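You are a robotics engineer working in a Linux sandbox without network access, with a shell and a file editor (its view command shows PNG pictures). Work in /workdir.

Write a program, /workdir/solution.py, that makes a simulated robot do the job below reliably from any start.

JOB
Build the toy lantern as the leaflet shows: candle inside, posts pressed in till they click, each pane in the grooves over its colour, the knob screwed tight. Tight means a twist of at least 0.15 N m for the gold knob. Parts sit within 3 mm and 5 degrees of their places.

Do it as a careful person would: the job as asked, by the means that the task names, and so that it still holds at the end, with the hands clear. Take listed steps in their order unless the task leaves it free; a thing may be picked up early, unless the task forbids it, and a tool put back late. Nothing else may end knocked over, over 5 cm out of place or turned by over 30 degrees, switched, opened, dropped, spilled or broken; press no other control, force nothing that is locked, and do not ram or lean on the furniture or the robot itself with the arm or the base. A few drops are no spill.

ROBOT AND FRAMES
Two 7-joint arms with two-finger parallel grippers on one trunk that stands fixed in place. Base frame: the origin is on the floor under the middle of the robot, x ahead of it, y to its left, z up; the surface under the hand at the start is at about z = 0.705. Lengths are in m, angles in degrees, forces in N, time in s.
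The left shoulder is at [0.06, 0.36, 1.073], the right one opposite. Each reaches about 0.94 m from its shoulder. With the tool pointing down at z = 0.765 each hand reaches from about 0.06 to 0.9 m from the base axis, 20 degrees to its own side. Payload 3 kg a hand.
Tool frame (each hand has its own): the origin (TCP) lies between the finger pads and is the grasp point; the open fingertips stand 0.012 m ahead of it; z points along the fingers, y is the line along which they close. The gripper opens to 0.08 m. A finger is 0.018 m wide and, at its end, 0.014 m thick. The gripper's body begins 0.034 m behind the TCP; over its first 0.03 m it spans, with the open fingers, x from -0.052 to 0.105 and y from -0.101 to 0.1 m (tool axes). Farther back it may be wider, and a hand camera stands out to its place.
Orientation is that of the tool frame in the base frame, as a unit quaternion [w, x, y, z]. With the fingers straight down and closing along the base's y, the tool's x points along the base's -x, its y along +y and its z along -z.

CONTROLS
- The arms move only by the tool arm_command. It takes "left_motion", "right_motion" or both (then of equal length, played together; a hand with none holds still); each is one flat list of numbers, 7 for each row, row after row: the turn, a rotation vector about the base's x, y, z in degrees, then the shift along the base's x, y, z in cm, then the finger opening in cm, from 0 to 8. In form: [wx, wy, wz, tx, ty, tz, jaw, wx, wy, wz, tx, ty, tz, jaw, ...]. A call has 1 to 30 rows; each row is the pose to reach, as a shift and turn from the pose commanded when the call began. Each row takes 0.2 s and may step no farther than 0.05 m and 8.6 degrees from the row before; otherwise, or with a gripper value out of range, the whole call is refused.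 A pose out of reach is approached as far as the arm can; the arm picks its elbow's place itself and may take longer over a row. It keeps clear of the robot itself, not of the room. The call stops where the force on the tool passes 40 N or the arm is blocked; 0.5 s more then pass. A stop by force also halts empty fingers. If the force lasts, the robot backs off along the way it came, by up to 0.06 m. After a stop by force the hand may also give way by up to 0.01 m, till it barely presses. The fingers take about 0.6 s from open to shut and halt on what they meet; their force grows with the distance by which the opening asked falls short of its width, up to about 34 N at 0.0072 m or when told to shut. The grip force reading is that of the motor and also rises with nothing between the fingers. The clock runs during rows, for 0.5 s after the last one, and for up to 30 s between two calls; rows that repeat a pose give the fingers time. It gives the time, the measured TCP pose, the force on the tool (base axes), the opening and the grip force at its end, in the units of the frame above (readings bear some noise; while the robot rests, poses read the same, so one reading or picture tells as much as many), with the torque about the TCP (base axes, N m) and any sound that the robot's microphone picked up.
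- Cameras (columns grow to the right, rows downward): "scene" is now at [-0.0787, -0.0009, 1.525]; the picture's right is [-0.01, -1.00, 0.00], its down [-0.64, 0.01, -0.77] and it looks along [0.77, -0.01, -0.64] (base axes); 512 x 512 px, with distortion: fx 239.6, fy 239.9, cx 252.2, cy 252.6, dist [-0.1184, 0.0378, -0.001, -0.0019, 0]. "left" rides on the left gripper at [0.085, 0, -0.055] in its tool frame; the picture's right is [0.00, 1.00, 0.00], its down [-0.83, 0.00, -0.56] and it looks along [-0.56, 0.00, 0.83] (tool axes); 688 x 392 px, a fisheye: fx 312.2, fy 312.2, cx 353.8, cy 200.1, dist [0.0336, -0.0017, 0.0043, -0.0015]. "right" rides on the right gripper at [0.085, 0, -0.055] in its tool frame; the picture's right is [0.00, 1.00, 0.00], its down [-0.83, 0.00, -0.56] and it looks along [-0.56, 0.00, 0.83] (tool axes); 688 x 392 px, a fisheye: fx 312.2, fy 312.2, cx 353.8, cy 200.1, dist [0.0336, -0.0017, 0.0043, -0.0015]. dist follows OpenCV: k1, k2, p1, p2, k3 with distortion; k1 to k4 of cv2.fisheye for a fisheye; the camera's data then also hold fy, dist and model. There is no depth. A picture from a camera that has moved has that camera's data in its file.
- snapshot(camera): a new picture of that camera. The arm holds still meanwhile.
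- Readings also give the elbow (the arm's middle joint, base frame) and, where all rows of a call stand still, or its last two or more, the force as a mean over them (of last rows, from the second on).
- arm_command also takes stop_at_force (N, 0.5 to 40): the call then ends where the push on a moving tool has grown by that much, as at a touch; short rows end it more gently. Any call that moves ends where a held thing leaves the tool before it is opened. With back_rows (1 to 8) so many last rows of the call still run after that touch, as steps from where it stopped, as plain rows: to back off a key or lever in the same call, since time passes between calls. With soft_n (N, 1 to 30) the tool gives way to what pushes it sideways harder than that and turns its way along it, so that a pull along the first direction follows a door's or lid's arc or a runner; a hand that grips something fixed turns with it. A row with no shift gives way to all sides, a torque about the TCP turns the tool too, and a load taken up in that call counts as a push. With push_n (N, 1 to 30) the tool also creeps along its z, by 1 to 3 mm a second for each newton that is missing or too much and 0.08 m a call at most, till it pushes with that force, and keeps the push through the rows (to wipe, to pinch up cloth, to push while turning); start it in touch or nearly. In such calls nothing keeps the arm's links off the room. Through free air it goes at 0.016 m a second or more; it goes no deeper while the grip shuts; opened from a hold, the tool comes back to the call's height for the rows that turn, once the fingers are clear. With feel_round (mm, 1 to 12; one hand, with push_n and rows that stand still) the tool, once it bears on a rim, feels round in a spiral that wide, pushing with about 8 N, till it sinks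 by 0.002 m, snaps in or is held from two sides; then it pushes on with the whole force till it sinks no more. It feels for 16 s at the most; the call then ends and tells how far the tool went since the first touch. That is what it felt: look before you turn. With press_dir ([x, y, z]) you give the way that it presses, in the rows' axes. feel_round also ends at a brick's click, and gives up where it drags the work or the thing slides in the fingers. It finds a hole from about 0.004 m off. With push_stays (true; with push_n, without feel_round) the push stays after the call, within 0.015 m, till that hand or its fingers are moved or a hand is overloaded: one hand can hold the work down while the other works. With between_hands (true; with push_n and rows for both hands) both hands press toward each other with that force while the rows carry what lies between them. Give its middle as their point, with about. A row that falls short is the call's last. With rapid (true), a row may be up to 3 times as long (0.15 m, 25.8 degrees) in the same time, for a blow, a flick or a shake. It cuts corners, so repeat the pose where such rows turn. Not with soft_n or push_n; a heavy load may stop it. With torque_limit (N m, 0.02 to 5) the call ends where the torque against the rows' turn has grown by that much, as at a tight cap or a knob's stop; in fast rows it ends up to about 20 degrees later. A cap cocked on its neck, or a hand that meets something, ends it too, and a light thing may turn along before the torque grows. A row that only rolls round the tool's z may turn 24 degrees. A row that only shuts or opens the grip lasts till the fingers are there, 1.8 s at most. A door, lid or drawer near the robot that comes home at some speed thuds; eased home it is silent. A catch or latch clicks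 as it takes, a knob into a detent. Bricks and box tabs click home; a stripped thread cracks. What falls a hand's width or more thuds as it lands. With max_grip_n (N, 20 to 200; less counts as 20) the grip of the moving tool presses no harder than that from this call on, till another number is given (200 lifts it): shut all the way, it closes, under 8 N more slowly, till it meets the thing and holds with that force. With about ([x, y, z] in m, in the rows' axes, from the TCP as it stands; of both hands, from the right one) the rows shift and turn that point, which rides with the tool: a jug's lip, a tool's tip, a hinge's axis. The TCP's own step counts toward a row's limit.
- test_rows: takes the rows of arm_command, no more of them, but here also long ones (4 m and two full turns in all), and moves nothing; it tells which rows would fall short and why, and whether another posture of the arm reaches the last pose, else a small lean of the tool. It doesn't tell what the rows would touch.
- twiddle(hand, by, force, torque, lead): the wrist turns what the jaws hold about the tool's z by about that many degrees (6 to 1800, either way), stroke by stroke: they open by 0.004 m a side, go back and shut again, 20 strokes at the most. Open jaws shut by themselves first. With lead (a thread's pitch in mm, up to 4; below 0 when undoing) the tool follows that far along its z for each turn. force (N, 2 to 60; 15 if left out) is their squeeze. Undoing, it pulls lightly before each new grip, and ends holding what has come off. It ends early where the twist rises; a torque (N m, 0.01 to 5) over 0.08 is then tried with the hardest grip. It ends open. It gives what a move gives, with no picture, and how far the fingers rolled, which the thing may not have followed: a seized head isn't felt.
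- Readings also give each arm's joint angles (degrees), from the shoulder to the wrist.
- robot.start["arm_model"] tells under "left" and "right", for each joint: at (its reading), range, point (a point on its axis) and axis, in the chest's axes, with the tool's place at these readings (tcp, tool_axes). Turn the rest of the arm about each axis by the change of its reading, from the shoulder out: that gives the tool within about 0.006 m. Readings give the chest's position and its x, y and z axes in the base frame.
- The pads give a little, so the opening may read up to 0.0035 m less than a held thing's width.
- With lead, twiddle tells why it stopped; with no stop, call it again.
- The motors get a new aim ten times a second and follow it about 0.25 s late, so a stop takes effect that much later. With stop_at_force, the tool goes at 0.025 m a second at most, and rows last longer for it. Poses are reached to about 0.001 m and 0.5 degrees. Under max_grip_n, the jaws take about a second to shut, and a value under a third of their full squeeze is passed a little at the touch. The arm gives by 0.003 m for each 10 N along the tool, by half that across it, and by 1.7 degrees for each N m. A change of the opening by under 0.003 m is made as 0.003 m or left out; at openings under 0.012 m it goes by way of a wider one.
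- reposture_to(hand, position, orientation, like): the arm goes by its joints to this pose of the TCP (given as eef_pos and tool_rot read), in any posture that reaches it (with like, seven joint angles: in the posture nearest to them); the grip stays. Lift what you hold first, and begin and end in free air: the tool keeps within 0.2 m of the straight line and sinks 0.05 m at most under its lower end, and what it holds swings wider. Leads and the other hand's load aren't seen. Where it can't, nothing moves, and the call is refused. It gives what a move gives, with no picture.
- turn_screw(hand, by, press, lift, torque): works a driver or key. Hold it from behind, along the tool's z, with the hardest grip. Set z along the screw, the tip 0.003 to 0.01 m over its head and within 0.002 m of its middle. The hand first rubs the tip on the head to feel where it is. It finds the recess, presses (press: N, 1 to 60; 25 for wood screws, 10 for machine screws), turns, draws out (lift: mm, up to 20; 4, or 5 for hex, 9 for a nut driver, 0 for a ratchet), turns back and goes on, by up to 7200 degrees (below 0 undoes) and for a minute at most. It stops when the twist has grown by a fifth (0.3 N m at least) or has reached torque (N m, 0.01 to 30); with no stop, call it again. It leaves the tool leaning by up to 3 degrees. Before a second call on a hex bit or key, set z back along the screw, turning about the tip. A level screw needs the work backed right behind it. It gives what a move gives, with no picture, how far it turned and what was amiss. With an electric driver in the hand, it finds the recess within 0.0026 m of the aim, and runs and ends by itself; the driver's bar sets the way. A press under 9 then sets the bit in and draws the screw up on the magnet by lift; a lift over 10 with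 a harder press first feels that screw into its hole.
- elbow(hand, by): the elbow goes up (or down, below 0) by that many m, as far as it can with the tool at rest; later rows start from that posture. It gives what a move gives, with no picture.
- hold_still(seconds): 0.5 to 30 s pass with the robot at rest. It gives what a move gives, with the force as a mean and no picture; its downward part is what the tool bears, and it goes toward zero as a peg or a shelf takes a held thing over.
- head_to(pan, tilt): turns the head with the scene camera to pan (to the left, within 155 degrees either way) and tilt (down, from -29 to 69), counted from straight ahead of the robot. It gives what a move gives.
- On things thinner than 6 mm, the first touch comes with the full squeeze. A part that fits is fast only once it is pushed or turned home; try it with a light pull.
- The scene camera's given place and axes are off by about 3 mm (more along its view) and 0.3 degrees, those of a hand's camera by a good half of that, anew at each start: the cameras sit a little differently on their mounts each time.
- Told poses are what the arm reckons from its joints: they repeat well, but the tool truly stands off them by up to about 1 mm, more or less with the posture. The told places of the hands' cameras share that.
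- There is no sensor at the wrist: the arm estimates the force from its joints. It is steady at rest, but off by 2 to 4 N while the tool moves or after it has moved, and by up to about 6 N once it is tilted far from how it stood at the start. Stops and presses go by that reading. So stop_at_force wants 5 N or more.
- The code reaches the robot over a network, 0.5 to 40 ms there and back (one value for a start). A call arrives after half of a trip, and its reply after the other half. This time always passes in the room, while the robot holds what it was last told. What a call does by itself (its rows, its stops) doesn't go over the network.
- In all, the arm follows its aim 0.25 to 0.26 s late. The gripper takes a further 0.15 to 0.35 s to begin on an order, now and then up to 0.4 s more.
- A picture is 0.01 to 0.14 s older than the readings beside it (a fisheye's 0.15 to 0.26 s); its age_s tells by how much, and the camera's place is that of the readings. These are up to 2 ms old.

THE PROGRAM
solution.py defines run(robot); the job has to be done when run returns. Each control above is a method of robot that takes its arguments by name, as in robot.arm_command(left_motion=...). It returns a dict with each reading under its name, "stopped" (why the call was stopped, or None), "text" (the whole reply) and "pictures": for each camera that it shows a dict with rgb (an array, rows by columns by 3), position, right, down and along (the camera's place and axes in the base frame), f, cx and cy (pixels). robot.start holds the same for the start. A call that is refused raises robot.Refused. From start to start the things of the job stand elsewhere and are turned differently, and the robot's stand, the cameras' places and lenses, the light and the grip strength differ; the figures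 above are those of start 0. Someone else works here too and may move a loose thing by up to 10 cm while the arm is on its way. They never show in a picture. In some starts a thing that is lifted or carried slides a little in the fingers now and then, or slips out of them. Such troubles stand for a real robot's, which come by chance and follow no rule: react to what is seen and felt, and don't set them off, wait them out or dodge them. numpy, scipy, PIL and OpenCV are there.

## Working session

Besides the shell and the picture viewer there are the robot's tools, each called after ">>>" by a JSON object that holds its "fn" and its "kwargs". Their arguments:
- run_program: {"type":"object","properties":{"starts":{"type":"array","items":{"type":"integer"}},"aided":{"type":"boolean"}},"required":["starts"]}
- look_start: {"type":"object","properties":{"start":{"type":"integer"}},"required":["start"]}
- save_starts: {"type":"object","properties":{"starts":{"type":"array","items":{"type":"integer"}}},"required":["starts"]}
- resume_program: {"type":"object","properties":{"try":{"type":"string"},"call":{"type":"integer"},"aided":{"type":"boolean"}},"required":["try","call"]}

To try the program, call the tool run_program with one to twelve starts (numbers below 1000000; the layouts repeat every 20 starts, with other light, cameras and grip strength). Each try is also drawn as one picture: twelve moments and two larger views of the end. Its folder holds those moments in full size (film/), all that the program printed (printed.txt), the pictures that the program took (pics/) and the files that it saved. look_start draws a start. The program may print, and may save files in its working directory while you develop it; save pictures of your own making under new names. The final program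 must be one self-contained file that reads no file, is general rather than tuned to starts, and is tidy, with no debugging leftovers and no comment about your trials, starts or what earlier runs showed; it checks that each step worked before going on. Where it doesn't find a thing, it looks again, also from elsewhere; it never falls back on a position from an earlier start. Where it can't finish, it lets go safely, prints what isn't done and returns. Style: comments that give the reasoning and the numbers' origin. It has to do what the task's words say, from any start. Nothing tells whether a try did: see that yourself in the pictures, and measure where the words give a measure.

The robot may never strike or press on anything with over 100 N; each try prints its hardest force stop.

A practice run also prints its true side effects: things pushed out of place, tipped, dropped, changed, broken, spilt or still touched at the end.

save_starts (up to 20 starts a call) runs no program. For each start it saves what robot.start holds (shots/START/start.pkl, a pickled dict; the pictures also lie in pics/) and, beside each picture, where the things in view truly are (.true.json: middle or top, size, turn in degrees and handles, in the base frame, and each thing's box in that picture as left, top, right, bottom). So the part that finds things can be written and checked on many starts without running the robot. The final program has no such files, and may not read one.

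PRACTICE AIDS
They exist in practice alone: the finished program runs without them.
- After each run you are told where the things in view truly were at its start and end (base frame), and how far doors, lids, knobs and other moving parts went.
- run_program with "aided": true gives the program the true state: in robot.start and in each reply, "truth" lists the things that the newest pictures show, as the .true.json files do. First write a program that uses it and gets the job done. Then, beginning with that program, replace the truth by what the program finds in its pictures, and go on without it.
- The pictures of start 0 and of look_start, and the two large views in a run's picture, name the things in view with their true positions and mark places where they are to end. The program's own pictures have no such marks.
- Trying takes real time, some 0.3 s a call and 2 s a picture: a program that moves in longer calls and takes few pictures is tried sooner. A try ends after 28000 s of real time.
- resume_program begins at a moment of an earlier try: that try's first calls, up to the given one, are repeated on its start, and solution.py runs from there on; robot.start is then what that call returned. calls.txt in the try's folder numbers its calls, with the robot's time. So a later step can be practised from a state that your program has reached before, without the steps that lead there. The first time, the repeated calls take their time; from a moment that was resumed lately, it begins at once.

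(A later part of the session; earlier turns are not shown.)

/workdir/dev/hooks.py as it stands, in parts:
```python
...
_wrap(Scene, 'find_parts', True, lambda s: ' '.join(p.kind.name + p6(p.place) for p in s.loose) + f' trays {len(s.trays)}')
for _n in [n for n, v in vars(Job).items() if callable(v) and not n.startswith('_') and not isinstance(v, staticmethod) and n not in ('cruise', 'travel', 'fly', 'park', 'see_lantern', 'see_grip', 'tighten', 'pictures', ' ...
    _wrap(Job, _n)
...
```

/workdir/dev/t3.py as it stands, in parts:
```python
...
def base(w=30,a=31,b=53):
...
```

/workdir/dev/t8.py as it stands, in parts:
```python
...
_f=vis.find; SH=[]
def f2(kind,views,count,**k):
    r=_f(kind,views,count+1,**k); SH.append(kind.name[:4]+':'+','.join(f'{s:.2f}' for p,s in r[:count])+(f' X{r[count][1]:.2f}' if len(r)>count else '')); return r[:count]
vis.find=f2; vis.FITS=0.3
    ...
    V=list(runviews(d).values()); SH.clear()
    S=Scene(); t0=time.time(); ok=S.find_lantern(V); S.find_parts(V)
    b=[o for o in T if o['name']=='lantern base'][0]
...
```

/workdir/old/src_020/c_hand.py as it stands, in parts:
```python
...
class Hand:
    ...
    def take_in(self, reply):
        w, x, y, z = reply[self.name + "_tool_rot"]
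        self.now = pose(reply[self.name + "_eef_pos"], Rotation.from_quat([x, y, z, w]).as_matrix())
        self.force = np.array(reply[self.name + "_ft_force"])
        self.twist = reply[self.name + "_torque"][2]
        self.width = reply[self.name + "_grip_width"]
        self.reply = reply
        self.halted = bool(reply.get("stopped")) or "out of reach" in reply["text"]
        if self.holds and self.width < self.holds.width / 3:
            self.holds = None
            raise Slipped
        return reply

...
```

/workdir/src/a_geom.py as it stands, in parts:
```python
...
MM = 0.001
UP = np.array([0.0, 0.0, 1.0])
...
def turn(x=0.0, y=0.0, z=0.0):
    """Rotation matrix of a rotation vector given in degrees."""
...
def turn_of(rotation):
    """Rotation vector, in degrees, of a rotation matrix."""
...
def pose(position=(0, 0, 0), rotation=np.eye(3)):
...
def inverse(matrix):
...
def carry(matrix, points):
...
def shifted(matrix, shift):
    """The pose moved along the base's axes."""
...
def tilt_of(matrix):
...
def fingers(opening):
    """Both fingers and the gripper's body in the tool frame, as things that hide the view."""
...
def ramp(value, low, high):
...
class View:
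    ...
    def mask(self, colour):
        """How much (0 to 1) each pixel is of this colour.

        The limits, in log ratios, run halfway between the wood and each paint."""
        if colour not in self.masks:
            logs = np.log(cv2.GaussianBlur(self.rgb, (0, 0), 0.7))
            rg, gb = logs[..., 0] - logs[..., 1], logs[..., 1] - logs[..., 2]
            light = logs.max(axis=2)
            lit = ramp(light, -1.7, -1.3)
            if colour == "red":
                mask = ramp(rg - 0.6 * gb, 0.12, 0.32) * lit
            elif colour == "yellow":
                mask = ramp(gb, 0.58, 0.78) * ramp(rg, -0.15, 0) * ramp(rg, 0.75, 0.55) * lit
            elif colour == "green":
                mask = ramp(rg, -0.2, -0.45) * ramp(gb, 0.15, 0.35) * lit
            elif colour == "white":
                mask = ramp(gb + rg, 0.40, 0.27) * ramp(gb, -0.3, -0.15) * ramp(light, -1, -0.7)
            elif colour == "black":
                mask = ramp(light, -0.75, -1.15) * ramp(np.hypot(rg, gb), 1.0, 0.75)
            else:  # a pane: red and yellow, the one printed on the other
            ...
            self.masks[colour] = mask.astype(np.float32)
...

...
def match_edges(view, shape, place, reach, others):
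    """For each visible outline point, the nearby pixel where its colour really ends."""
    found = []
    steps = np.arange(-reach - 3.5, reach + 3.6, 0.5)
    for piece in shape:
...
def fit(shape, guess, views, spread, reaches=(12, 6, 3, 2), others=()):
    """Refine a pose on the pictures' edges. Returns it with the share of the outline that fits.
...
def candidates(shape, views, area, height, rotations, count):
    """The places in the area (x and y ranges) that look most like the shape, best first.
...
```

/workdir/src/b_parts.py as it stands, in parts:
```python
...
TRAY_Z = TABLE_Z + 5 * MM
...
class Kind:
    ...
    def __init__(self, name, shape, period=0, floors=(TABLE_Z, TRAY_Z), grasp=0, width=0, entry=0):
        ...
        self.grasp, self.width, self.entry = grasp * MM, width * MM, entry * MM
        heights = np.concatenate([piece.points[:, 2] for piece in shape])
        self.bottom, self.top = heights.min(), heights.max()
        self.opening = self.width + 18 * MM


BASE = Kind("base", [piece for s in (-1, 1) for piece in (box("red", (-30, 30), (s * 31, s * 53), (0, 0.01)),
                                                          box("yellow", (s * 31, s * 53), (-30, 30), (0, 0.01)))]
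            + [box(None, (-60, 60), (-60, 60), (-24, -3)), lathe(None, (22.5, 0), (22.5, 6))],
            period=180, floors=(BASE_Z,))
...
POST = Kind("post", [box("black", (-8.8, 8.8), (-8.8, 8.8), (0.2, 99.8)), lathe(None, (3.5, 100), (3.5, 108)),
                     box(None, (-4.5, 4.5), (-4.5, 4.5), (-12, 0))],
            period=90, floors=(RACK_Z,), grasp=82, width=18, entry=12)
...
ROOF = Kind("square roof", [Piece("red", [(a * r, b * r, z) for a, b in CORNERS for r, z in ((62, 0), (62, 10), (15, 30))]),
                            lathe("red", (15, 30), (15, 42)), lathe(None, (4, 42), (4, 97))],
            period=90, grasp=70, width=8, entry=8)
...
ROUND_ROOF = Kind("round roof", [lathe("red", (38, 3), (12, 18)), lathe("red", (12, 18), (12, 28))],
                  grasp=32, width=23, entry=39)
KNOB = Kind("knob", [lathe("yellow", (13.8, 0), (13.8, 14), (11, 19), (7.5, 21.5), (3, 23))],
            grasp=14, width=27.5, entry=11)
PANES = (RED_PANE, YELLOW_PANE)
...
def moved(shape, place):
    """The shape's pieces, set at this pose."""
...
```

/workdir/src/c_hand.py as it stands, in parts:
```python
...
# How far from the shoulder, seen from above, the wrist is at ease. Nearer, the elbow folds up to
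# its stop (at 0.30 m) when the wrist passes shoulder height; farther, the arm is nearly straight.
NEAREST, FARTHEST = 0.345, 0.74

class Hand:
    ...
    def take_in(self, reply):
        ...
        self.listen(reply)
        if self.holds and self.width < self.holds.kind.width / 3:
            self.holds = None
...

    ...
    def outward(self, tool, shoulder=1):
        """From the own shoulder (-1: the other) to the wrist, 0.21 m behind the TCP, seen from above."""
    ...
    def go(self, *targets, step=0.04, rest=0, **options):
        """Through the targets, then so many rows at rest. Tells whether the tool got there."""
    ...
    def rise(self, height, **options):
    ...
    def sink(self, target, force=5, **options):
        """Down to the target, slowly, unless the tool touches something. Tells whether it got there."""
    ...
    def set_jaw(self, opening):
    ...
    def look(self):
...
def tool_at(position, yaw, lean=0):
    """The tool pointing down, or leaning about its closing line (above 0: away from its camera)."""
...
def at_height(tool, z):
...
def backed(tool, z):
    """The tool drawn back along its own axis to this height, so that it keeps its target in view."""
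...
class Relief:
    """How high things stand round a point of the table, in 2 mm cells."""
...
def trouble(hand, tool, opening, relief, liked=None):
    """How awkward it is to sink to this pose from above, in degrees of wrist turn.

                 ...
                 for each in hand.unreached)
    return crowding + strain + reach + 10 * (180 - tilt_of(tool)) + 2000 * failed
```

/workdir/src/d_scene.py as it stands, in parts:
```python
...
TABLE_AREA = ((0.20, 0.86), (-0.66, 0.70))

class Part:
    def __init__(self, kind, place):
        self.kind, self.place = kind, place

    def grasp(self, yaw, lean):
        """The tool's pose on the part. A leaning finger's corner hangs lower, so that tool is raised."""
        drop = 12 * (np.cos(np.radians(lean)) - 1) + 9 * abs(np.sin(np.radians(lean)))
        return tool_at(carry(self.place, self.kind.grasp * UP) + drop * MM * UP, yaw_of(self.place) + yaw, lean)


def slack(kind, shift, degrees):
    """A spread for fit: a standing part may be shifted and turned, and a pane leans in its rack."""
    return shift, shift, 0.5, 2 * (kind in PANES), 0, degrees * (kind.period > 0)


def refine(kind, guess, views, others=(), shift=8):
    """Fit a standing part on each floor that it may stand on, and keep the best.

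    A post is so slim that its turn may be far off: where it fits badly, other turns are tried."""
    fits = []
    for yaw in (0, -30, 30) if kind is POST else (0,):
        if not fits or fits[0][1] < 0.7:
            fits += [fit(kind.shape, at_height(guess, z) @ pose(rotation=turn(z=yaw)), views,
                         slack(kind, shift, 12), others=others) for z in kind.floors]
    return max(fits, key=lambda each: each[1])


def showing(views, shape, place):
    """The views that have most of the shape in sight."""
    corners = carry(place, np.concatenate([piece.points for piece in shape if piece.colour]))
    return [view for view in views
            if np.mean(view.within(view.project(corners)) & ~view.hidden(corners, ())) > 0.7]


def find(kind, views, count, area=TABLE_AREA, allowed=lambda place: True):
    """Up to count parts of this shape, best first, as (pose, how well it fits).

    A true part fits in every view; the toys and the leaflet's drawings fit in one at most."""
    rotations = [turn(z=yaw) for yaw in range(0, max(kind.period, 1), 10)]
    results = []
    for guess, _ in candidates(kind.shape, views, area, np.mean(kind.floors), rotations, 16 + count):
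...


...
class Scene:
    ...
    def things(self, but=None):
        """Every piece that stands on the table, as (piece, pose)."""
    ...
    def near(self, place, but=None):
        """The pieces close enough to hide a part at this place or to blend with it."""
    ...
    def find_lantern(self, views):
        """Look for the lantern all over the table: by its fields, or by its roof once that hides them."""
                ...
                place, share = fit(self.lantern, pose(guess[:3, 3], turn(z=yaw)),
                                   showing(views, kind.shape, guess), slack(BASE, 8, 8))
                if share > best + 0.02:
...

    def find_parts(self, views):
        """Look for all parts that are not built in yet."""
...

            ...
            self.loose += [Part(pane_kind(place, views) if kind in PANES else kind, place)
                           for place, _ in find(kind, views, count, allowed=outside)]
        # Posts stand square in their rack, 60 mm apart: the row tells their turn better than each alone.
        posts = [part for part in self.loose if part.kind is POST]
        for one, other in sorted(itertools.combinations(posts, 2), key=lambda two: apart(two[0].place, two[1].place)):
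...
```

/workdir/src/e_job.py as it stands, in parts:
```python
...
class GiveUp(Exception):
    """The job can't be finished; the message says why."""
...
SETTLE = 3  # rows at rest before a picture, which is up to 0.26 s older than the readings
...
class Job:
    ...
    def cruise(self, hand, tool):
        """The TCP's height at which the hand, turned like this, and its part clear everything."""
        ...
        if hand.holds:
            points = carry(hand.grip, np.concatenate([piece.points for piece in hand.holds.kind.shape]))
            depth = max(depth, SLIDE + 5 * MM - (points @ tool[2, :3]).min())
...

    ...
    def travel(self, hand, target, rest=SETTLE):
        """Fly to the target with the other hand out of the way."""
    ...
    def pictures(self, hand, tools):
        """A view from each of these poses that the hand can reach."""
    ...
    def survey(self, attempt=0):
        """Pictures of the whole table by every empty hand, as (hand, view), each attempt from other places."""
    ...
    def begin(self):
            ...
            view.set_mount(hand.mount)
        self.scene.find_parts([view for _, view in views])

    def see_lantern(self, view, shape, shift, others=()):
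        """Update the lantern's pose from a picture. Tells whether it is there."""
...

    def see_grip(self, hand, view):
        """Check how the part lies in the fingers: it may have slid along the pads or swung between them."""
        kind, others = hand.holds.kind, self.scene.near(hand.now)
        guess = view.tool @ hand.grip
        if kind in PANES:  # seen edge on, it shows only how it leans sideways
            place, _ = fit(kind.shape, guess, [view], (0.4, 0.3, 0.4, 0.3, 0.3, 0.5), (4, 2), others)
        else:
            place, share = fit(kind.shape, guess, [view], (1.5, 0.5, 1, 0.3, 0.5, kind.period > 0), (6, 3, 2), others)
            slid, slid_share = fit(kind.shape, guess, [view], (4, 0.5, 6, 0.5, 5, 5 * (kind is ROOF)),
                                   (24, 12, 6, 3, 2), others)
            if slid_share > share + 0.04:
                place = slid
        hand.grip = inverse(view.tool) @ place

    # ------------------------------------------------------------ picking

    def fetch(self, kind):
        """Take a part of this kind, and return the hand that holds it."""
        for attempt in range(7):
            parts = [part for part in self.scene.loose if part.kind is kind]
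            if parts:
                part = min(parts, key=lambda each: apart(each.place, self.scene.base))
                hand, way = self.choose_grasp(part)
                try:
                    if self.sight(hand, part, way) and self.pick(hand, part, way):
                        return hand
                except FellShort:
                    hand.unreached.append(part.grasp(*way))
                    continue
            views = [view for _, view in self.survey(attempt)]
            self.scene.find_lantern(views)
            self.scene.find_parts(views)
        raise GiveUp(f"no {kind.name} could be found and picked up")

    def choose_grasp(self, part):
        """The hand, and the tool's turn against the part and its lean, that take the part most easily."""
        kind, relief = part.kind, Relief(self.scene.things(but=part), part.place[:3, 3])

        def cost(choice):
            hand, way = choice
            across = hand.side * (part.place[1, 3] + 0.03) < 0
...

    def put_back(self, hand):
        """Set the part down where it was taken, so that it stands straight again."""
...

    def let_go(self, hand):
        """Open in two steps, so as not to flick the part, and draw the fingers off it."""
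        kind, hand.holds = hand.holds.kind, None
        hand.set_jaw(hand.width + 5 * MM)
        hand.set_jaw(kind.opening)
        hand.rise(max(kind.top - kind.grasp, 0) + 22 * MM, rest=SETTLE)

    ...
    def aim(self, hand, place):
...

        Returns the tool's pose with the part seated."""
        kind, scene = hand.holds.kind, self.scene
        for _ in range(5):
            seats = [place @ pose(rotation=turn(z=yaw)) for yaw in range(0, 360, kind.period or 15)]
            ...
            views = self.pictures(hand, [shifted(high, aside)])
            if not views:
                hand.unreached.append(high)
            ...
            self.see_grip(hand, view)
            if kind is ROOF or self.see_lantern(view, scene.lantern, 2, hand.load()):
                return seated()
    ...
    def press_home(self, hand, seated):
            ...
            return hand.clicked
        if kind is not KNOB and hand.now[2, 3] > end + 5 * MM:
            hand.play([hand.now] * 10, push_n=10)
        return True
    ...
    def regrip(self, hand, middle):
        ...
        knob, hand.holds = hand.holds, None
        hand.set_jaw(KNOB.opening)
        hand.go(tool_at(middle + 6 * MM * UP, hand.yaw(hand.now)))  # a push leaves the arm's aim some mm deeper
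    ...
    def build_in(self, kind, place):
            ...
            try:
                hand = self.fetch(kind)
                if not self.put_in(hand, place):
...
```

```bash
cd /workdir
python3 - <<'E'
p='src/a_geom.py'; s=open(p).read()
s=s.replace("ramp(light, -0.75, -1.15) * ramp(np.hypot","ramp(light, -0.35, -0.95) * ramp(np.hypot")
open(p,'w').write(s)

p='src/b_parts.py'; s=open(p).read()
s=s.replace('''        heights = np.concatenate([piece.points[:, 2] for piece in shape])
        self.bottom, self.top = heights.min(), heights.max()
        self.opening = self.width + 18 * MM
''','''        self.points = np.concatenate([piece.points for piece in shape])
        self.top = self.points[:, 2].max()
''')
open(p,'w').write(s)

p='src/c_hand.py'; s=open(p).read()
s=s.replace("self.width < self.holds.kind.width / 3","self.width < self.holds.width / 3")
s=s.replace("NEAREST, FARTHEST = 0.345, 0.74","NEAREST, FARTHEST = 0.345, 0.765").replace("farther, the arm is nearly straight.","at 0.79 m the arm is straight.")
s=s.replace('''    return crowding + strain + reach + 10 * (180 - tilt_of(tool)) + 2000 * failed''','''    lean = 180 - tilt_of(tool)
    return crowding + strain + reach + 10 * lean + lean ** 2 / 20 + 2000 * failed''')
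open(p,'w').write(s)

p='src/d_scene.py'; s=open(p).read()
a=s.index('class Part:'); b=s.index('def showing(')
s=s[:a]+'''class Part:
    """A loose part. One that has fallen over lies with its own y upward."""

    def __init__(self, kind, place):
        self.kind, self.place = kind, place
        self.fallen = tilt_of(place) > 45
        self.by_edges = self.fallen and kind in PANES  # a flat pane offers nothing else
        self.width = 73 * MM if self.by_edges else kind.width
        self.opening = min(self.width + 18 * MM, 0.08)

    def heights(self):
        return carry(self.place, self.kind.points)[:, 2]

    def ways(self):
        """The tool's turns about the part's axis and its leans against that axis, in degrees.

        A fallen part is taken at a slant, and put in at the slant that is left of 90 degrees."""
        if self.fallen:
            return [(yaw, sign * lean) for yaw in (90, 270) for sign in (1, -1) for lean in range(35, 91, 5)]
        return [(yaw, lean) for yaw in range(0, 360, self.kind.period or 15) for lean in (0, 15, -15, 30, -30)]

    def grasp(self, yaw, lean):
        """The tool's pose on the part, raised where a leaning finger's corner would hang too low."""
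        tool = self.place @ tool_at((90 * MM if self.by_edges else self.kind.grasp) * UP, yaw, lean)
        lowest = carry(tool, MM * np.array([(-9, 0, 12), (9, 0, 12)]))[:, 2].min()
        floor = self.heights().min() + 2 * MM if self.fallen else tool[2, 3] - 12 * MM
        return shifted(tool, max(floor - lowest, 0) * UP)


def slack(kind, place, shift, degrees):
    """A spread for fit. A standing part may be shifted and turned, and a pane leans in its rack;
    a fallen one may also lie across a rim or a rack."""
    if tilt_of(place) > 45:
        return shift, shift / 2, shift, degrees / 2, degrees, degrees / 4 * (kind.period > 0)
    return shift, shift, 0.5, 2 * (kind in PANES), 0, degrees * (kind.period > 0)


def refine(kind, guess, views, others=()):
    """Fit a part on each floor that it may stand on, and keep the best.

    A post is so slim that its turn may be far off: where it fits badly, other turns are tried."""
    spread = slack(kind, guess, 8, 12)
    if tilt_of(guess) > 45:
        return fit(kind.shape, guess, views, spread, others=others)
    fits = []
    for yaw in (0, -30, 30) if kind is POST else (0,):
        if not fits or fits[0][1] < 0.8:
            fits += [fit(kind.shape, at_height(guess, z) @ pose(rotation=turn(z=yaw)), views, spread, others=others)
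                     for z in kind.floors]
    return max(fits, key=lambda each: each[1])


'''+s[b:]
a=s.index('def find(kind'); b=s.index('    found = []\n')
s=s[:a]+'''def find(kind, views, count, allowed, fallen_too):
    """Up to count parts of this shape, best first, as (pose, how well it fits).

    A true part fits in every view; the toys and the leaflet's drawings fit in one at most."""
    rotations = [turn(z=yaw) for yaw in range(0, max(kind.period, 1), 10)]
    guesses = candidates(kind.shape, views, TABLE_AREA, np.mean(kind.floors), rotations, 16 + count)
    if fallen_too and kind not in (ROOF, ROUND_ROOF):  # those are too broad to topple
        rotations = [turn(z=yaw) @ turn(x=90) for yaw in range(0, 360, 10)]
        guesses += candidates(kind.shape, views, TABLE_AREA, TRAY_Z + kind.points[:, 1].max(), rotations, 12)
    results = []
    for guess, _ in guesses:
        seen = showing(views, kind.shape, guess)
        if seen and allowed(guess):
            place, _ = refine(kind, guess, seen)
            shares = sorted(fit(kind.shape, place, [view], slack(kind, place, 4, 6), (6, 3, 2))[1] for view in seen)
            results.append((place, np.mean([0.4, *shares][-2:])))
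'''+s[b:]
s=s.replace("slack(BASE, 8, 8)","(8, 8, 0.5, 0, 0, 8)")
s=s.replace('def find_parts(self, views):','def find_parts(self, views, fallen_too=True):')
s=s.replace("find(kind, views, count, allowed=outside)","find(kind, views, count, outside, fallen_too)")
s=s.replace("posts = [part for part in self.loose if part.kind is POST]","posts = [part for part in self.loose if part.kind is POST and not part.fallen]")
open(p,'w').write(s)

p='src/e_job.py'; s=open(p).read()
s=s.replace("carry(hand.grip, np.concatenate([piece.points for piece in hand.holds.kind.shape]))","carry(hand.grip, hand.holds.kind.points)")
s=s.replace("self.scene.find_parts([view for _, view in views])","self.scene.find_parts([view for _, view in views], fallen_too=False)")
a=s.index('    def see_grip('); b=s.index('    def put_back(')
s=s[:a]+'''    def see_grip(self, hand, view):
        """Check how the part lies in the fingers: it may have slid along the pads or swung between them."""
        part, others = hand.holds, self.scene.near(hand.now)
        shape = moved(part.kind.shape, hand.grip)  # so the spreads are along and about the tool's axes
        if part.kind in PANES and not part.by_edges:  # seen edge on, it shows only how it leans sideways
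            tool, _ = fit(shape, view.tool, [view], (0.3, 0.2, 0.4, 0.3, 0.2, 0.5), (4, 2), others)
        else:
            tool, share = fit(shape, view.tool, [view], (1.2, 0.4, 1, 0.3, 0.5, part.kind.period > 0), (6, 3, 2), others)
            slid, slid_share = fit(shape, view.tool, [view], (4, 0.4, 6, 0.4, 5, 5 * (part.kind is ROOF)),
                                   (24, 12, 6, 3, 2), others)
            if slid_share > share + 0.04:
                tool = slid
        hand.grip = inverse(view.tool) @ tool @ hand.grip

    # ------------------------------------------------------------ picking

    def fetch(self, kind, place):
        """Take a part of this kind out of its rack or off the table, and return the hand that holds it."""
        for attempt in range(7):
            parts = [part for part in self.scene.loose if part.kind is kind]
            if parts:
                part, hand, way = self.choose_grasp(parts, place)
                try:
                    if self.sight(hand, part, way) and self.grip(hand, part, way):
                        self.scene.loose.remove(part)
                        hand.rise(24 * MM)
                        return hand
                except FellShort:
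                    hand.unreached.append(part.grasp(*way))
                    continue
            views = [view for _, view in self.survey(attempt)]
            self.scene.find_lantern(views)
            self.scene.find_parts(views)
        raise GiveUp(f"no {kind.name} could be found and picked up")

    def choose_seat(self, hand, part, grip, place, relief):
        """Of the part's turns that look alike in its place, the one easiest for the hand, after its trouble."""
        liked = hand.middle + 110 if part.kind is KNOB else None  # with room for a first stroke
        above = 35 * MM * part.by_edges * UP  # fingers on a pane's edges stop over the posts
        seats = [place @ pose(rotation=turn(z=yaw)) for yaw in range(0, 360, part.kind.period or 15)]
        return min(((trouble(hand, shifted(self.scene.base @ each @ inverse(grip), above), part.opening, relief, liked), each)
                    for each in seats), key=lambda each: each[0])

    def choose_grasp(self, parts, place):
        """The part, the hand and the way of taking it that are easiest, both where it is and where it goes."""
        at_lantern, seat_trouble, choices = Relief(self.scene.things(), self.scene.base[:3, 3]), {}, []
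        for part in parts:
            relief = Relief(self.scene.things(but=part), part.place[:3, 3])
            for hand, way in itertools.product(self.hands, part.ways()):
                tool, alike = part.grasp(*way), (hand, part.fallen, way[1])
                if alike not in seat_trouble:
                    seat_trouble[alike] = self.choose_seat(hand, part, inverse(tool) @ part.place, place, at_lantern)[0]
                # Each hand keeps to its own side, and leaves to the other what that can reach too.
                inward = -hand.side * tool[1, 3]
                choices.append((trouble(hand, tool, part.opening, relief) + seat_trouble[alike]
                                + 200 * (inward > 0.03) + 100 * inward, part, hand, way))
        return min(choices, key=lambda each: each[0])[1:]

    def sight(self, hand, part, way):
        """Look at the part from aside, then from just over it till two looks agree. False if it is gone."""
        kind, tool = part.kind, part.grasp(*way)
        hand.jaw = part.opening
        if kind is not POST or part.fallen:  # a standing post shows its turn best face on
            tool = pose(tool[:3, 3], turn(z=np.copysign(35, hand.middle - hand.yaw(tool))) @ tool[:3, :3])
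        self.travel(hand, backed(tool, self.cruise(hand, tool) + 15 * MM))
        views = []
        for _ in range(4):
            before, others = part.place, self.scene.near(part.place, but=part)
            views = [*views[-1:], hand.look()]
            part.place, _ = refine(kind, before, views, others)
            if fit(kind.shape, part.place, views[-1:], slack(kind, part.place, 0.7, 1), (3, 2), others)[1] < 0.5:
                return False
            change = inverse(before) @ part.place
            if len(views) > 1 and np.linalg.norm(change[:3, 3]) < 5.5 * MM and np.linalg.norm(turn_of(change[:3, :3])) < 6:
                return True
            over = at_height(part.grasp(*way), part.heights().max() + 27 * MM)  # fingertips clear of it
            if not hand.go(at_height(over, max(hand.now[2, 3], over[2, 3])), over, rest=SETTLE):
                raise FellShort
        return False

    def grip(self, hand, part, way):
        """Sink onto the part under the hand and shut the fingers. False if they miss it."""
        grasp = part.grasp(*way)
        hand.go(at_height(grasp, hand.now[2, 3] - 5 * MM), rest=1)
        hand.sink(shifted(grasp, -5 * MM * part.by_edges * UP), 8, rest=1)  # for a flat pane, down to the table
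        if hand.now[2, 3] > grasp[2, 3] + 3 * MM:
            return False
        hand.set_jaw(0)
        if abs(hand.width - part.width) > 3 * MM:
            hand.set_jaw(part.opening)
            return False
        # The pads centre the part between them and turn its flats their way.
        held = inverse(hand.now) @ part.place
        nominal = inverse(grasp) @ part.place
        swing = turn_of(held[:3, :3] @ nominal[:3, :3].T)[1]
        slide = (held @ inverse(nominal))[:3, 3] * [1, 0, 1]
        hand.holds, hand.grip = part, pose(slide, turn(y=swing)) @ nominal
        return True

'''+s[b:]
s=s.replace('''        kind, hand.holds = hand.holds.kind, None
        hand.set_jaw(hand.width + 5 * MM)
        hand.set_jaw(kind.opening)
        hand.rise(max(kind.top - kind.grasp, 0) + 22 * MM, rest=SETTLE)''','''        part, hand.holds = hand.holds, None
        hand.set_jaw(min(hand.width + 5 * MM, 0.08))
        hand.set_jaw(part.opening)
        hand.rise(max(part.kind.top - part.kind.grasp, 0) + 22 * MM, rest=SETTLE)''')
a=s.index("        kind, scene = hand.holds.kind, self.scene\n        for _ in range(5):"); b=s.index("            if not views:")
s=s[:a]+'''        part, kind, scene = hand.holds, hand.holds.kind, self.scene
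        broad = kind is ROOF or part.by_edges  # it hides what lies under it, so it is held aside at first
        for _ in range(5):
            _, chosen = self.choose_seat(hand, part, hand.grip, place, Relief(scene.things(), scene.base[:3, 3]))

            def seated():
                return scene.base @ chosen @ inverse(hand.grip)

            high = backed(seated(), self.cruise(hand, seated()))
            aside = high[:3, 1] * np.sign(-high[:3, 1] @ hand.outward(high))
            views = self.pictures(hand, [shifted(high, 0.16 * broad * aside)])
'''+s[b:]
s=s.replace("if kind is ROOF or self.see_lantern(view","if broad or self.see_lantern(view")
s=s.replace("hand.set_jaw(KNOB.opening)","hand.set_jaw(knob.opening)")
s=s.replace("hand = self.fetch(kind)","hand = self.fetch(kind, place)")
s=s.replace('''        if kind is not KNOB and hand.now[2, 3] > end + 5 * MM:
            hand.play''','''        if kind is not KNOB and hand.now[2, 3] > end + 5 * MM and not hand.holds.by_edges:
            hand.play''')
open(p,'w').write(s)
E
sed -i "s/'choose_grasp', 'put_in')/'choose_grasp', 'choose_seat', 'put_in')/" dev/hooks.py
sed -i 's/def f2(kind,views,count,\*\*k):/def f2(kind,views,count,*a):/; s/r=_f(kind,views,count+1,\*\*k)/r=_f(kind,views,count+1,*a)/; s/S.find_parts(V)/S.find_parts(V,False)/' dev/t8.py
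dev/build.sh dev/none.py; python3 dev/t8.py 2>&1 | cut -c1-230; cat dev/t13.py | head -30
```

```text
0 8s 13 2 base 3/-0 cand 2 post 2 post 2 post 2 post 3 red  3 yell 3 yell 2 red  3 squa 4 bead 2 roun 3 knob 2
     cand:0.97 post:0.95,0.95,0.95,0.95 red :0.88,0.83,0.79,0.72 squa:0.91 bead:1.00 roun:0.83 knob:1.00
21 8s 11 0 base 2/0 cand 2z4 post 3 post 1 post 2 yell 1 yell 2 red  2 squa 2 bead 3 roun 1 knob 3
     cand:0.99 post:0.84,0.69,0.62 red :0.82,0.78,0.77 squa:0.92 bead:1.00 roun:0.97 knob:1.00
23 9s 13 2 base 3/-0 cand 3 post 3 post 3 post 3 post 3 red  5 yell 4 red  4 yell 5 squa 4 bead 3z5 roun 3 knob 2
     cand:0.97 post:0.93,0.90,0.81,0.73 red :0.93,0.92,0.89,0.84 squa:0.92 bead:0.94 roun:1.00 knob:0.90
24 8s 13 2 base 3/0 cand 1 post 2 post 1 post 2 post 1 yell 1 red  4 red  6 yell 4 squa 3z-4 bead 2z5 roun 3z-5 knob 3
     cand:0.97 post:0.97,0.95,0.91,0.82 red :0.82,0.81,0.81,0.77 squa:0.86 bead:1.00 roun:1.00 knob:0.93
25 8s 13 2 base 1/0 cand 1 post 1 post 1 post 1 post 1 red  2 red  1 yell 5 yell 1 squa 1 bead 1 roun 0z-5 knob 1
     cand:0.98 post:0.97,0.96,0.93,0.88 red :0.85,0.84,0.78,0.76 squa:0.89 bead:1.00 roun:1.00 knob:0.93
26 8s 13 2 base 2/-0 cand 3 post 3 post 3 post 3 post 3 yell 3 yell 1 red  6 red  3 squa 2 bead 3 roun 2 knob 3
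     cand:0.93 post:0.96,0.93,0.90,0.86 red :0.94,0.85,0.82,0.82 squa:0.92 bead:0.98 roun:1.00 knob:1.00
27 8s 13 2 base 2/0 cand 2 post 2 post 2 post 2 post 3 yell 3 red  3 red  2 yell 3 squa 2 bead 1 roun 1 knob 1
     cand:0.95 post:0.96,0.94,0.92,0.89 red :0.90,0.87,0.78,0.77 squa:0.90 bead:1.00 roun:1.00 knob:0.92
28 8s 13 2 base 2/0 cand 5 post 4 post 2 post 4 post 3 red  1 red  1 yell 2 yell 1 squa 2 bead 2 roun 2 knob 4
     cand:0.95 post:0.97,0.97,0.92,0.71 red :0.87,0.84,0.83,0.79 squa:0.88 bead:1.00 roun:1.00 knob:0.90
29 10s 13 2 base 2/-1 cand 3 post 3 post 2 post 2 post 3 red  2 yell 1 red  2 yell 1 squa 2 bead 1 roun 3z-4 knob 2
     cand:0.98 post:0.92,0.91,0.90,0.83 red :0.92,0.89,0.89,0.76 squa:0.94 bead:0.90 roun:1.00 knob:0.97
30 9s 13 2 base 3/-0 cand 4 post 3 post 3 post 3 post 3 red  4 yell 2 yell 2 red  1 squa 2 bead 4 roun 4 knob 3z-5
     cand:0.99 post:0.99,0.97,0.94,0.93 red :0.90,0.85,0.84,0.80 squa:0.91 bead:1.00 roun:1.00 knob:1.00
31 8s 13 2 base 1/-0 cand 1 post 0 post 0 post 3 post 1 red  1 red  2 yell 6 yell 1 squa 1 bead 1 roun 1 knob 2
     cand:0.96 post:0.98,0.95,0.94,0.94 red :0.89,0.87,0.86,0.81 squa:0.94 bead:1.00 roun:1.00 knob:0.97
exec(open('/workdir/dev/gripdata.py').read())
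import collections
R=collections.defaultdict(list)
for run in sorted(glob.glob('/workdir/runs/020*')+glob.glob('/workdir/runs/018*')):
    C=[c for c in cases(run) if c['bshare']>.5]
    if not C: continue
    V=runviews(run,[c['n'] for c in C])
    for c in C:
        v=V[c['n']]; kind=KINDS[c['kind']]
        s=Scene(); s.base=c['base']
        for k,p in STEPS[:c['step']]: s.add(k,p)
        others=s.near(v.tool)
        def err(P): return (v.tool[:3,:3].T@(carry(P,MID[c['kind']]*MM*UP)-c['truth']))*1000
        res={'guess':(c['guess'],0)}
        res['firm']=fit(kind.shape,c['guess'],[v],(0.4,0.3,0.4,0.3,0.3,0.5*(kind.period>0)),(4,2),others)
        res['free']=fit(kind.shape,c['guess'],[v],(4,0.5,5,0.5,6,5*(kind is ROOF)),(24,12,6,3,2),others)
        res['axial']=fit(kind.shape,c['guess'],[v],(1,0.5,6,0.3,0.3,1*(kind is ROOF)),(24,12,6,3,2),others)
        res['mid']=fit(kind.shape,c['guess'],[v],(1.5,0.5,1,0.3,0.5,1*(kind.period>0)),(6,3,2),others)
        R[c['kind'].replace('red ','').replace('yellow ','')].append({k:np.r_[err(p),sh] for k,(p,sh) in res.items()}|{'id':(run[-2:],c['n'])})
for kind,L in R.items():
    print(kind,len(L))
    for k in ('guess','firm','mid','axial','free'):
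        a=np.array([r[k] for r in L]); m=np.median(a,0)
        w=np.abs(a[:,:3]-m[:3]).max(1).argmax()
        print(f'   {k:6s} median',m.round(2),'rms',np.sqrt(((a-m)**2).mean(0))[:3].round(2),'min share',a[:,3].min().round(2),'worst',L[w]['id'],a[w].round(1))
```

>>> {"fn": "run_program", "kwargs": {"starts": [103,101,116], "aided": true}}

```text
start 103: the program ran to its end; ended at 604 s after 367 calls; force stops 0; side effects: none; picture: runs/023_start103/film.png
truly, at the start (base frame, m): lantern base middle [0.503, 0.067, 0.72], turned -175.0 degrees; toy candle middle [0.49, 0.554, 0.729], turned 132.0 degrees; red picture pane middle [0.532, -0.16, 0.759], turned -90.0 degrees; yellow picture pane middle [0.472, -0.16, 0.759], turned -90.0 degrees; yellow picture pane middle [0.352, -0.16, 0.759], turned -90.0 degrees; red picture pane middle [0.412, -0.16, 0.759], turned -90.0 degrees; square lantern roof middle [0.384, -0.302, 0.758], turned -90.0 degrees; green lantern bead middle [0.319, 0.538, 0.713], turned 21.0 degrees; round lantern roof middle [0.52, -0.295, 0.724], turned -90.0 degrees; lantern post middle [0.505, 0.43, 0.774], turned -90.0 degrees; lantern post middle [0.505, 0.37, 0.774], turned -90.0 degrees; lantern post middle [0.505, 0.31, 0.774], turned -90.0 degrees; lantern post middle [0.505, 0.25, 0.774], turned -90.0 degrees; gold knob middle [0.286, 0.226, 0.716], turned 52.0 degrees; blue cylinder block middle [0.658, -0.243, 0.724], turned -73.0 degrees; red cube block middle [0.68, -0.19, 0.721], turned -90.0 degrees
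truly, at the end (base frame, m): lantern base middle [0.503, 0.067, 0.72], turned -174.0 degrees; red picture pane middle [0.506, 0.025, 0.778], turned -174.0 degrees; yellow picture pane middle [0.461, 0.063, 0.778], turned -85.0 degrees; square lantern roof middle [0.502, 0.067, 0.878], turned -84.0 degrees; green lantern bead middle [0.502, 0.068, 0.879], turned 86.0 degrees; round lantern roof middle [0.502, 0.067, 0.901], turned -91.0 degrees; lantern post middle [0.465, 0.021, 0.777], turned 7.0 degrees; lantern post middle [0.549, 0.029, 0.777], turned 6.0 degrees; lantern post middle [0.456, 0.104, 0.777], turned -84.0 degrees; gold knob middle [0.502, 0.067, 0.927], turned -135.0 degrees; tray of lantern posts middle [0.445, 0.34, 0.715], turned -90.0 degrees; glockenspiel mallet middle [0.562, -0.52, 0.713], turned -90.0 degrees; green hexagon block middle [0.658, -0.349, 0.724], turned -39.0 degrees; tray of lantern panes middle [0.44, -0.24, 0.716], turned -90.0 degrees; toy glockenspiel middle [0.65, -0.52, 0.718], turned -90.0 degrees; yellow triangle block middle [0.685, -0.293, 0.724], turned -56.0 degrees
truly, parts that move: shape sorter lid turns from 0 (shut) to 115 (open) degrees: -0 at the start, -0 to -0 on the way, -0 at the end; left birch drawer slides from 0 (shut) to 304 (open) mm: 0 at the start, 0 to 0 on the way, 0 at the end; top grey drawer slides from 0 (shut) to 296 (open) mm: 0 at the start, 0 to 0 on the way, 0 at the end; middle birch drawer slides from 0 (shut) to 304 (open) mm: 0 at the start, 0 to 0 on the way, 0 at the end
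The lantern is built and its knob is tight.

start 101: the program ran to its end; ended at 437 s after 209 calls; force stops 0; side effects: none; picture: runs/023_start101/film.png
truly, at the start (base frame, m): lantern base middle [0.699, -0.13, 0.72], turned -23.0 degrees; toy candle middle [0.508, -0.056, 0.729], turned 108.0 degrees; red picture pane middle [0.732, -0.36, 0.759], turned -90.0 degrees; yellow picture pane middle [0.672, -0.36, 0.759], turned -90.0 degrees; yellow picture pane middle [0.552, -0.36, 0.759], turned -90.0 degrees; red picture pane middle [0.612, -0.36, 0.759], turned -90.0 degrees; square lantern roof middle [0.584, -0.502, 0.758], turned -90.0 degrees; green lantern bead middle [0.535, -0.122, 0.713], turned -80.0 degrees; round lantern roof middle [0.715, -0.469, 0.724], turned -134.0 degrees; lantern post middle [0.705, 0.23, 0.774], turned -90.0 degrees; lantern post middle [0.705, 0.17, 0.774], turned -90.0 degrees; lantern post middle [0.705, 0.11, 0.774], turned -90.0 degrees; lantern post middle [0.705, 0.05, 0.774], turned -90.0 degrees; gold knob middle [0.614, 0.065, 0.721], turned -3.0 degrees; tray of lantern posts middle [0.645, 0.14, 0.715], turned -90.0 degrees; tray of lantern panes middle [0.64, -0.44, 0.716], turned -90.0 degrees
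truly, at the end (base frame, m): lantern base middle [0.698, -0.128, 0.72], turned -26.0 degrees; toy candle middle [0.698, -0.128, 0.753], turned 68.0 degrees; red picture pane middle [0.732, -0.36, 0.759], turned -90.0 degrees; yellow picture pane middle [0.672, -0.36, 0.759], turned -90.0 degrees; yellow picture pane middle [0.552, -0.36, 0.759], turned -90.0 degrees; red picture pane middle [0.612, -0.36, 0.759], turned -90.0 degrees; square lantern roof middle [0.584, -0.502, 0.758], turned -90.0 degrees; green lantern bead middle [0.535, -0.122, 0.713], turned -80.0 degrees; round lantern roof middle [0.715, -0.469, 0.724], turned -134.0 degrees; lantern post middle [0.642, -0.148, 0.777], turned -25.0 degrees; lantern post middle [0.705, 0.17, 0.774], turned -90.0 degrees; lantern post middle [0.705, 0.11, 0.774], turned -90.0 degrees; lantern post middle [0.705, 0.05, 0.774], turned -90.0 degrees; gold knob middle [0.614, 0.065, 0.721], turned -3.0 degrees; tray of lantern panes middle [0.64, -0.44, 0.716], turned -90.0 degrees
truly, parts that move: left birch drawer slides from 0 (shut) to 304 (open) mm: 0 at the start, 0 to 0 on the way, 0 at the end; top grey drawer slides from 0 (shut) to 296 (open) mm: 0 at the start, 0 to 0 on the way, 0 at the end
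Not finished: no post could be found and picked up. Not built in: post, post, post, red pane, red pane, yellow pane, yellow pane, square roof, bead, round roof, knob.

start 116: the program ran to its end; ended at 669 s after 409 calls; force stops 0; side effects: none; picture: runs/023_start116/film.png
truly, at the start (base frame, m): lantern base middle [0.489, 0.038, 0.72], turned 100.0 degrees; toy candle middle [0.427, 0.42, 0.734], turned -61.0 degrees; red picture pane middle [0.532, -0.16, 0.759], turned -90.0 degrees; yellow picture pane middle [0.472, -0.16, 0.759], turned -90.0 degrees; yellow picture pane middle [0.352, -0.16, 0.759], turned -90.0 degrees; red picture pane middle [0.412, -0.16, 0.759], turned -90.0 degrees; square lantern roof middle [0.384, -0.302, 0.758], turned -90.0 degrees; green lantern bead middle [0.328, 0.441, 0.718], turned 60.0 degrees; round lantern roof middle [0.503, -0.317, 0.724], turned 88.0 degrees; lantern post middle [0.505, 0.43, 0.774], turned -90.0 degrees; lantern post middle [0.505, 0.37, 0.774], turned -90.0 degrees; lantern post middle [0.505, 0.31, 0.774], turned -90.0 degrees; lantern post middle [0.505, 0.25, 0.774], turned -90.0 degrees; gold knob middle [0.339, 0.072, 0.716], turned -163.0 degrees; lantern leaflet middle [0.746, 0.261, 0.838], turned -95.0 degrees; blue stacking ring middle [0.635, -0.12, 0.714], turned -90.0 degrees
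truly, at the end (base frame, m): lantern base middle [0.491, 0.036, 0.72], turned 96.0 degrees; red picture pane middle [0.449, 0.032, 0.778], turned -84.0 degrees; yellow picture pane middle [0.495, -0.006, 0.778], turned -174.0 degrees; square lantern roof middle [0.491, 0.036, 0.878], turned -83.0 degrees; green lantern bead middle [0.491, 0.035, 0.879], turned 42.0 degrees; round lantern roof middle [0.491, 0.036, 0.901], turned 89.0 degrees; lantern post middle [0.445, 0.073, 0.777], turned 6.0 degrees; lantern post middle [0.453, -0.01, 0.777], turned 6.0 degrees; lantern post middle [0.537, -0.002, 0.777], turned 6.0 degrees; gold knob middle [0.491, 0.036, 0.926], turned -106.0 degrees; tray of lantern posts middle [0.445, 0.34, 0.715], turned -90.0 degrees; glockenspiel mallet middle [0.562, -0.52, 0.713], turned -90.0 degrees; green hexagon block middle [0.658, -0.349, 0.724], turned -39.0 degrees; tray of lantern panes middle [0.438, -0.24, 0.716], turned -90.0 degrees; toy glockenspiel middle [0.65, -0.52, 0.718], turned -90.0 degrees; yellow triangle block middle [0.685, -0.293, 0.724], turned -56.0 degrees
truly, parts that move: shape sorter lid turns from 0 (shut) to 115 (open) degrees: -0 at the start, -0 to -0 on the way, -0 at the end; left birch drawer slides from 0 (shut) to 304 (open) mm: 0 at the start, 0 to 0 on the way, 0 at the end; top grey drawer slides from 0 (shut) to 296 (open) mm: 0 at the start, 0 to 0 on the way, 0 at the end; middle birch drawer slides from 0 (shut) to 304 (open) mm: 0 at the start, 0 to 0 on the way, 0 at the end
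The lantern is built and its knob is tight.
```

```bash
cd /workdir && python3 dev/brief.py 023_start103 023_start116 023_start101; awk '/> build_in post/{n++} n==2' runs/023_start101/log.txt | cut -c1-250 | head -14; awk '/> build_in candle/{n++} n==1' runs/023_start116/log.txt | cut -c1-160 | sed -n 12,60p | grep -v '^    c.*1020\.\|^    c.*1019\.'
```

```text
== 023_start103
candle       0.99 0.99 | [0,0,-1]0 | 0.2
post         0.99 0.96 | [0,0,34]0 | -0.3, FEEL
post         0.94 0.90 | [1,0,34]0 | -0.1
post         0.94 0.94 | [-1,0,34]0 | -0.0
post         1.00 0.99 | [0,0,34]0 | -0.3
red pane     0.95 0.99 | [-1,0,30]2 [0,1,31]0 | -0.2
red pane     0.98 1.00 | [0,0,30]2 [-1,0,30]0 | -0.0
yellow pane  0.99 0.98 | [0,0,31]2 [0,0,30]0 | -0.3
yellow pane  0.72 0.93 | [-1,0,30]2 [-1,0,30]0 | -0.0
square roof  0.94 0.95 | [-6,0,21]0 | -0.0
bead         1.00 0.74 | [2,0,10]0 | -0.1
round roof   1.00 1.00 | [-1,0,18]0 | 0.1
knob         0.96 0.88 | [-3,0,6]0 [-3,0,4]0 [-1,0,6]0 [1,0,6]0 [-1,1,5]0 [1,0,6]0 [-1,0,6]0 [2,0,5]0 | enter False, holds_fast True, 0.6, FEEL
== 023_start116
candle       0.97 0.94 | [1,0,-1]0 | 0.5, FEEL
post         0.94 0.95 | [1,0,33]0 | -0.2
post         0.95 0.94 | [1,1,34]0 [1,-1,33]0 | -0.2
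post         0.98 0.96 | [-1,0,58]0 | -0.4
post         0.99 0.98 | [1,0,35]0 | -0.2, FEEL
red pane     0.96 0.97 | [0,-1,31]2 [1,-1,30]0 | -0.2
red pane     0.95 0.99 | [1,-1,29]2 [1,-1,29]0 | -0.3
yellow pane  0.97 0.95 | [1,-1,30]1 [-1,0,30]1 | -0.1
yellow pane  0.97 0.98 | [0,-1,30]0 [-2,0,30]0 | 0.1
square roof  0.93 0.95 | [-7,0,20]0 | -0.0
bead         1.00 0.97 0.98 | [-5,0,9]0 [-7,0,11]1 | 0.5
round roof   1.00 0.95 | [0,-1,17]0 | 0.2
knob         0.87 0.25 0.90 0.70 | [1,1,4]0 [1,-1,3]0 [1,1,3]0 [1,-1,3]0 [0,1,3]0 [0,-1,3]0 [0,1,3]0 [0,1,0]0 | sight False, find_lantern False [487., 0.0, SURVEY
== 023_start101
candle       0.99 0.99 | [0,0,-1]0 | 0.7, FEEL
post         0.99 0.99 | [0,0,34]0 | -0.2, FEEL
post         0.36 0.38 0.36 0.40 0.39 0.40 0.39 |  | sight False, sight False, sight False, sight False, sight False, sight False, sight False, SURVEY
> build_in post 
> fetch post 
> sight right post 
    c73 t147 l [460.2 419.6 1020.0 -0.0 14.8 0.1] F -0.5 -1.1 -0.3 Tz 0.0 w 36.0   
    c74 t151 r [705.0 48.0 882.2 0.2 -0.3 90.0] F 0.2 -0.8 0.7 Tz 0.03 w 36.0   
   refine post [25] [706.1 49.3 726.0 0.0 0.0 89.4] d [0.8 -0.8 -0.1 0.0 0.0 -0.7] 0.36
   fit sight [25] [706.1 49.3 726.0 0.0 0.0 89.4] d [0.0 -0.0 -0.0 0.0 0.0 -0.0] 0.36
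< sight False 
> survey 
    c76 t155 r [459.8 -118.8 1020.3 0.3 14.8 0.2] F 0.5 -0.4 0.1 Tz -0.06 w 80.0   
    c78 t157 r [659.6 -120.1 1019.9 0.2 15.2 0.0] F -0.4 -0.4 0.8 Tz -0.03 w 80.0   
    c80 t160 r [658.7 -419.3 1020.5 -0.2 15.2 -0.1] F 1.0 0.0 0.6 Tz -0.01 w 80.0   
    c82 t162 r [459.4 -419.4 1019.8 0.3 15.1 0.0] F -0.4 -1.1 0.1 Tz 0.01 w 80.0   
    c84 t165 l [460.2 120.9 1020.4 0.1 15.2 -0.1] F 1.6 0.0 -0.7 Tz 0.19 w 79.7   
    c35 t62 l [425.8 419.4 781.0 0.1 0.1 -29.9] F -1.4 -3.5 0.4 Tz -0.06 w 53.9   
    c36 t65 l [427.7 420.0 732.9 0.1 0.1 -29.9] F -1.1 -3.4 0.4 Tz -0.09 w 53.9   
    c37 t67 l [427.6 419.9 732.8 0.1 0.1 -30.3] F -1.1 -3.3 0.2 Tz -0.19 w 35.2   
< grip True 
    c38 t68 l [427.4 420.4 757.3 0.1 0.1 -30.2] F 0.4 -2.4 0.6 Tz -0.03 w 35.2   T[1, 0, -1] tilt 0
> aim left 
    c39 t72 l [490.3 37.7 885.5 -0.2 -0.1 -19.9] F -0.7 -3.5 1.0 Tz -0.02 w 35.2   T[0, 0, -2] tilt 0
   fit see_grip [17] [490.3 38.2 886.1 -0.3 -0.0 -19.8] d [0.4 -0.2 -0.7 0.0 0.1 0.0] 0.98
   fit see_grip [17] [489.9 38.4 886.7 -0.2 0.1 -19.8] d [0.8 -0.1 -1.4 0.0 0.2 0.0] 0.98
   fit see_lantern [17] [489.2 38.6 729.0 -0.0 0.0 -79.6] d [-0.4 0.1 0.0 -0.0 -0.0 0.0] 0.99
    c41 t74 l [490.1 38.2 781.1 0.3 0.4 -19.3] F -0.6 -4.0 1.8 Tz -0.22 w 35.2   T[0, 0, -1] tilt 0
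   fit see_grip [18] [490.4 38.8 781.2 0.2 0.5 -19.4] d [0.3 0.0 -0.3 0.0 0.1 0.0] 0.98
   fit see_grip [18] [490.3 38.8 781.3 0.3 0.7 -19.4] d [0.3 0.0 -0.4 -0.0 0.3 -0.0] 0.98
   fit see_lantern [18] [489.2 38.3 729.6 -0.0 -0.0 -79.6] d [0.3 -0.1 0.6 0.0 -0.0 -0.0] 1.00
> enter left 
    c43 t76 l [489.9 37.2 758.9 -0.1 -0.1 -19.9] F -1.0 -3.5 0.1 Tz 0.01 w 35.2   T[0, 0, -1] tilt 0
    c44 t78 l [490.9 38.2 758.9 -0.1 -0.1 -19.5] F -2.4 -3.1 -0.3 Tz 0.03 w 35.2   T[1, 0, -1] tilt 0
    c45 t79 l [490.6 37.8 756.8 -0.1 -0.1 -19.5] F -1.5 -2.8 -0.3 Tz -0.14 w 35.2 row 3 (left hand): TOUCH  T[1, 0, -1] tilt 0
    c46 t96 l [490.0 35.0 751.1 0.4 0.1 -20.5] F 3.7 -1.0 7.5 Tz -0.12 w 35.0  ['the left tool went since the first touch: [-0.0003, -0.0026, -0.0055]'] T[1, 0,
< enter True 
> press_home left 
< press_home True 
> let_go left
    c47 t97 l [490.0 35.1 751.0 0.3 0.2 -20.5] F -0.5 -2.5 0.8 Tz -0.16 w 40.0   
    c48 t98 l [490.0 35.1 751.0 0.3 0.2 -20.5] F -0.4 -2.6 0.8 Tz -0.16 w 53.0   
    c49 t101 l [486.4 35.1 796.0 0.2 0.5 -19.5] F -0.3 -2.2 -0.3 Tz 0.0 w 53.0   
> inspect left candle 
   fit see_lantern [19] [489.5 36.4 729.4 0.1 0.0 -83.4] d [1.9 -0.0 0.4 0.0 0.1 -3.8] 0.92
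   fit inspect [19] [489.2 36.1 729.9 0.2 0.0 -83.4] d [0.3 -0.3 0.5 0.0 0.1 -0.0] 0.99
< inspect 0.5 
> build_in post 
> fetch post 
> sight left post 
    c51 t105 l [505.3 429.9 879.2 -0.0 -0.2 -90.2] F 0.6 -4.1 -1.5 Tz -0.14 w 36.1   
   refine post [20] [504.9 429.8 725.8 0.0 0.0 -90.0] d [0.4 0.1 -0.4 0.0 0.0 0.0] 0.94
   fit sight [20] [504.9 429.7 725.7 0.0 0.0 -90.0] d [0.1 0.0 -0.1 0.0 0.0 -0.0] 0.94
    c53 t106 l [504.0 428.9 861.1 -0.0 -0.2 -90.2] F -1.1 -4.1 1.0 Tz -0.15 w 36.1   
   refine post [20, 21] [504.9 429.7 725.7 0.0 0.0 -89.8] d [0.1 -0.0 -0.1 0.0 0.0 0.2] 0.95
   fit sight [21] [504.8 429.7 725.7 0.0 0.0 -89.8] d [0.0 -0.0 -0.0 0.0 0.0 0.0] 0.96
< sight True 
> grip left post 
    c55 t107 l [504.7 429.9 856.3 0.1 -0.1 -90.2] F -1.7 -3.1 0.7 Tz -0.14 w 36.1   
    c56 t110 l [505.0 429.4 807.6 0.1 -0.1 -89.7] F -0.7 -2.3 0.0 Tz -0.1 w 36.1   
    c57 t111 l [505.0 429.4 807.6 0.1 -0.1 -89.7] F -0.7 -2.5 0.0 Tz -0.11 w 18.0   
< grip True 
    c58 t112 l [504.6 429.4 831.4 0.2 0.0 -89.6] F -0.1 -3.5 -1.5 Tz -0.1 w 18.0   T[1, 0, 33] tilt 0
> aim left 
    c59 t117 l [443.9 73.0 958.5 0.0 -0.1 6.5] F -1.6 -1.9 0.7 Tz 0.0 w 18.0   T[0, 0, 34] tilt 0
   fit see_grip [22] [444.3 73.2 958.3 0.1 -0.1 6.5] d [-0.1 -0.1 -0.1 -0.1 -0.1 0.1] 0.96
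```

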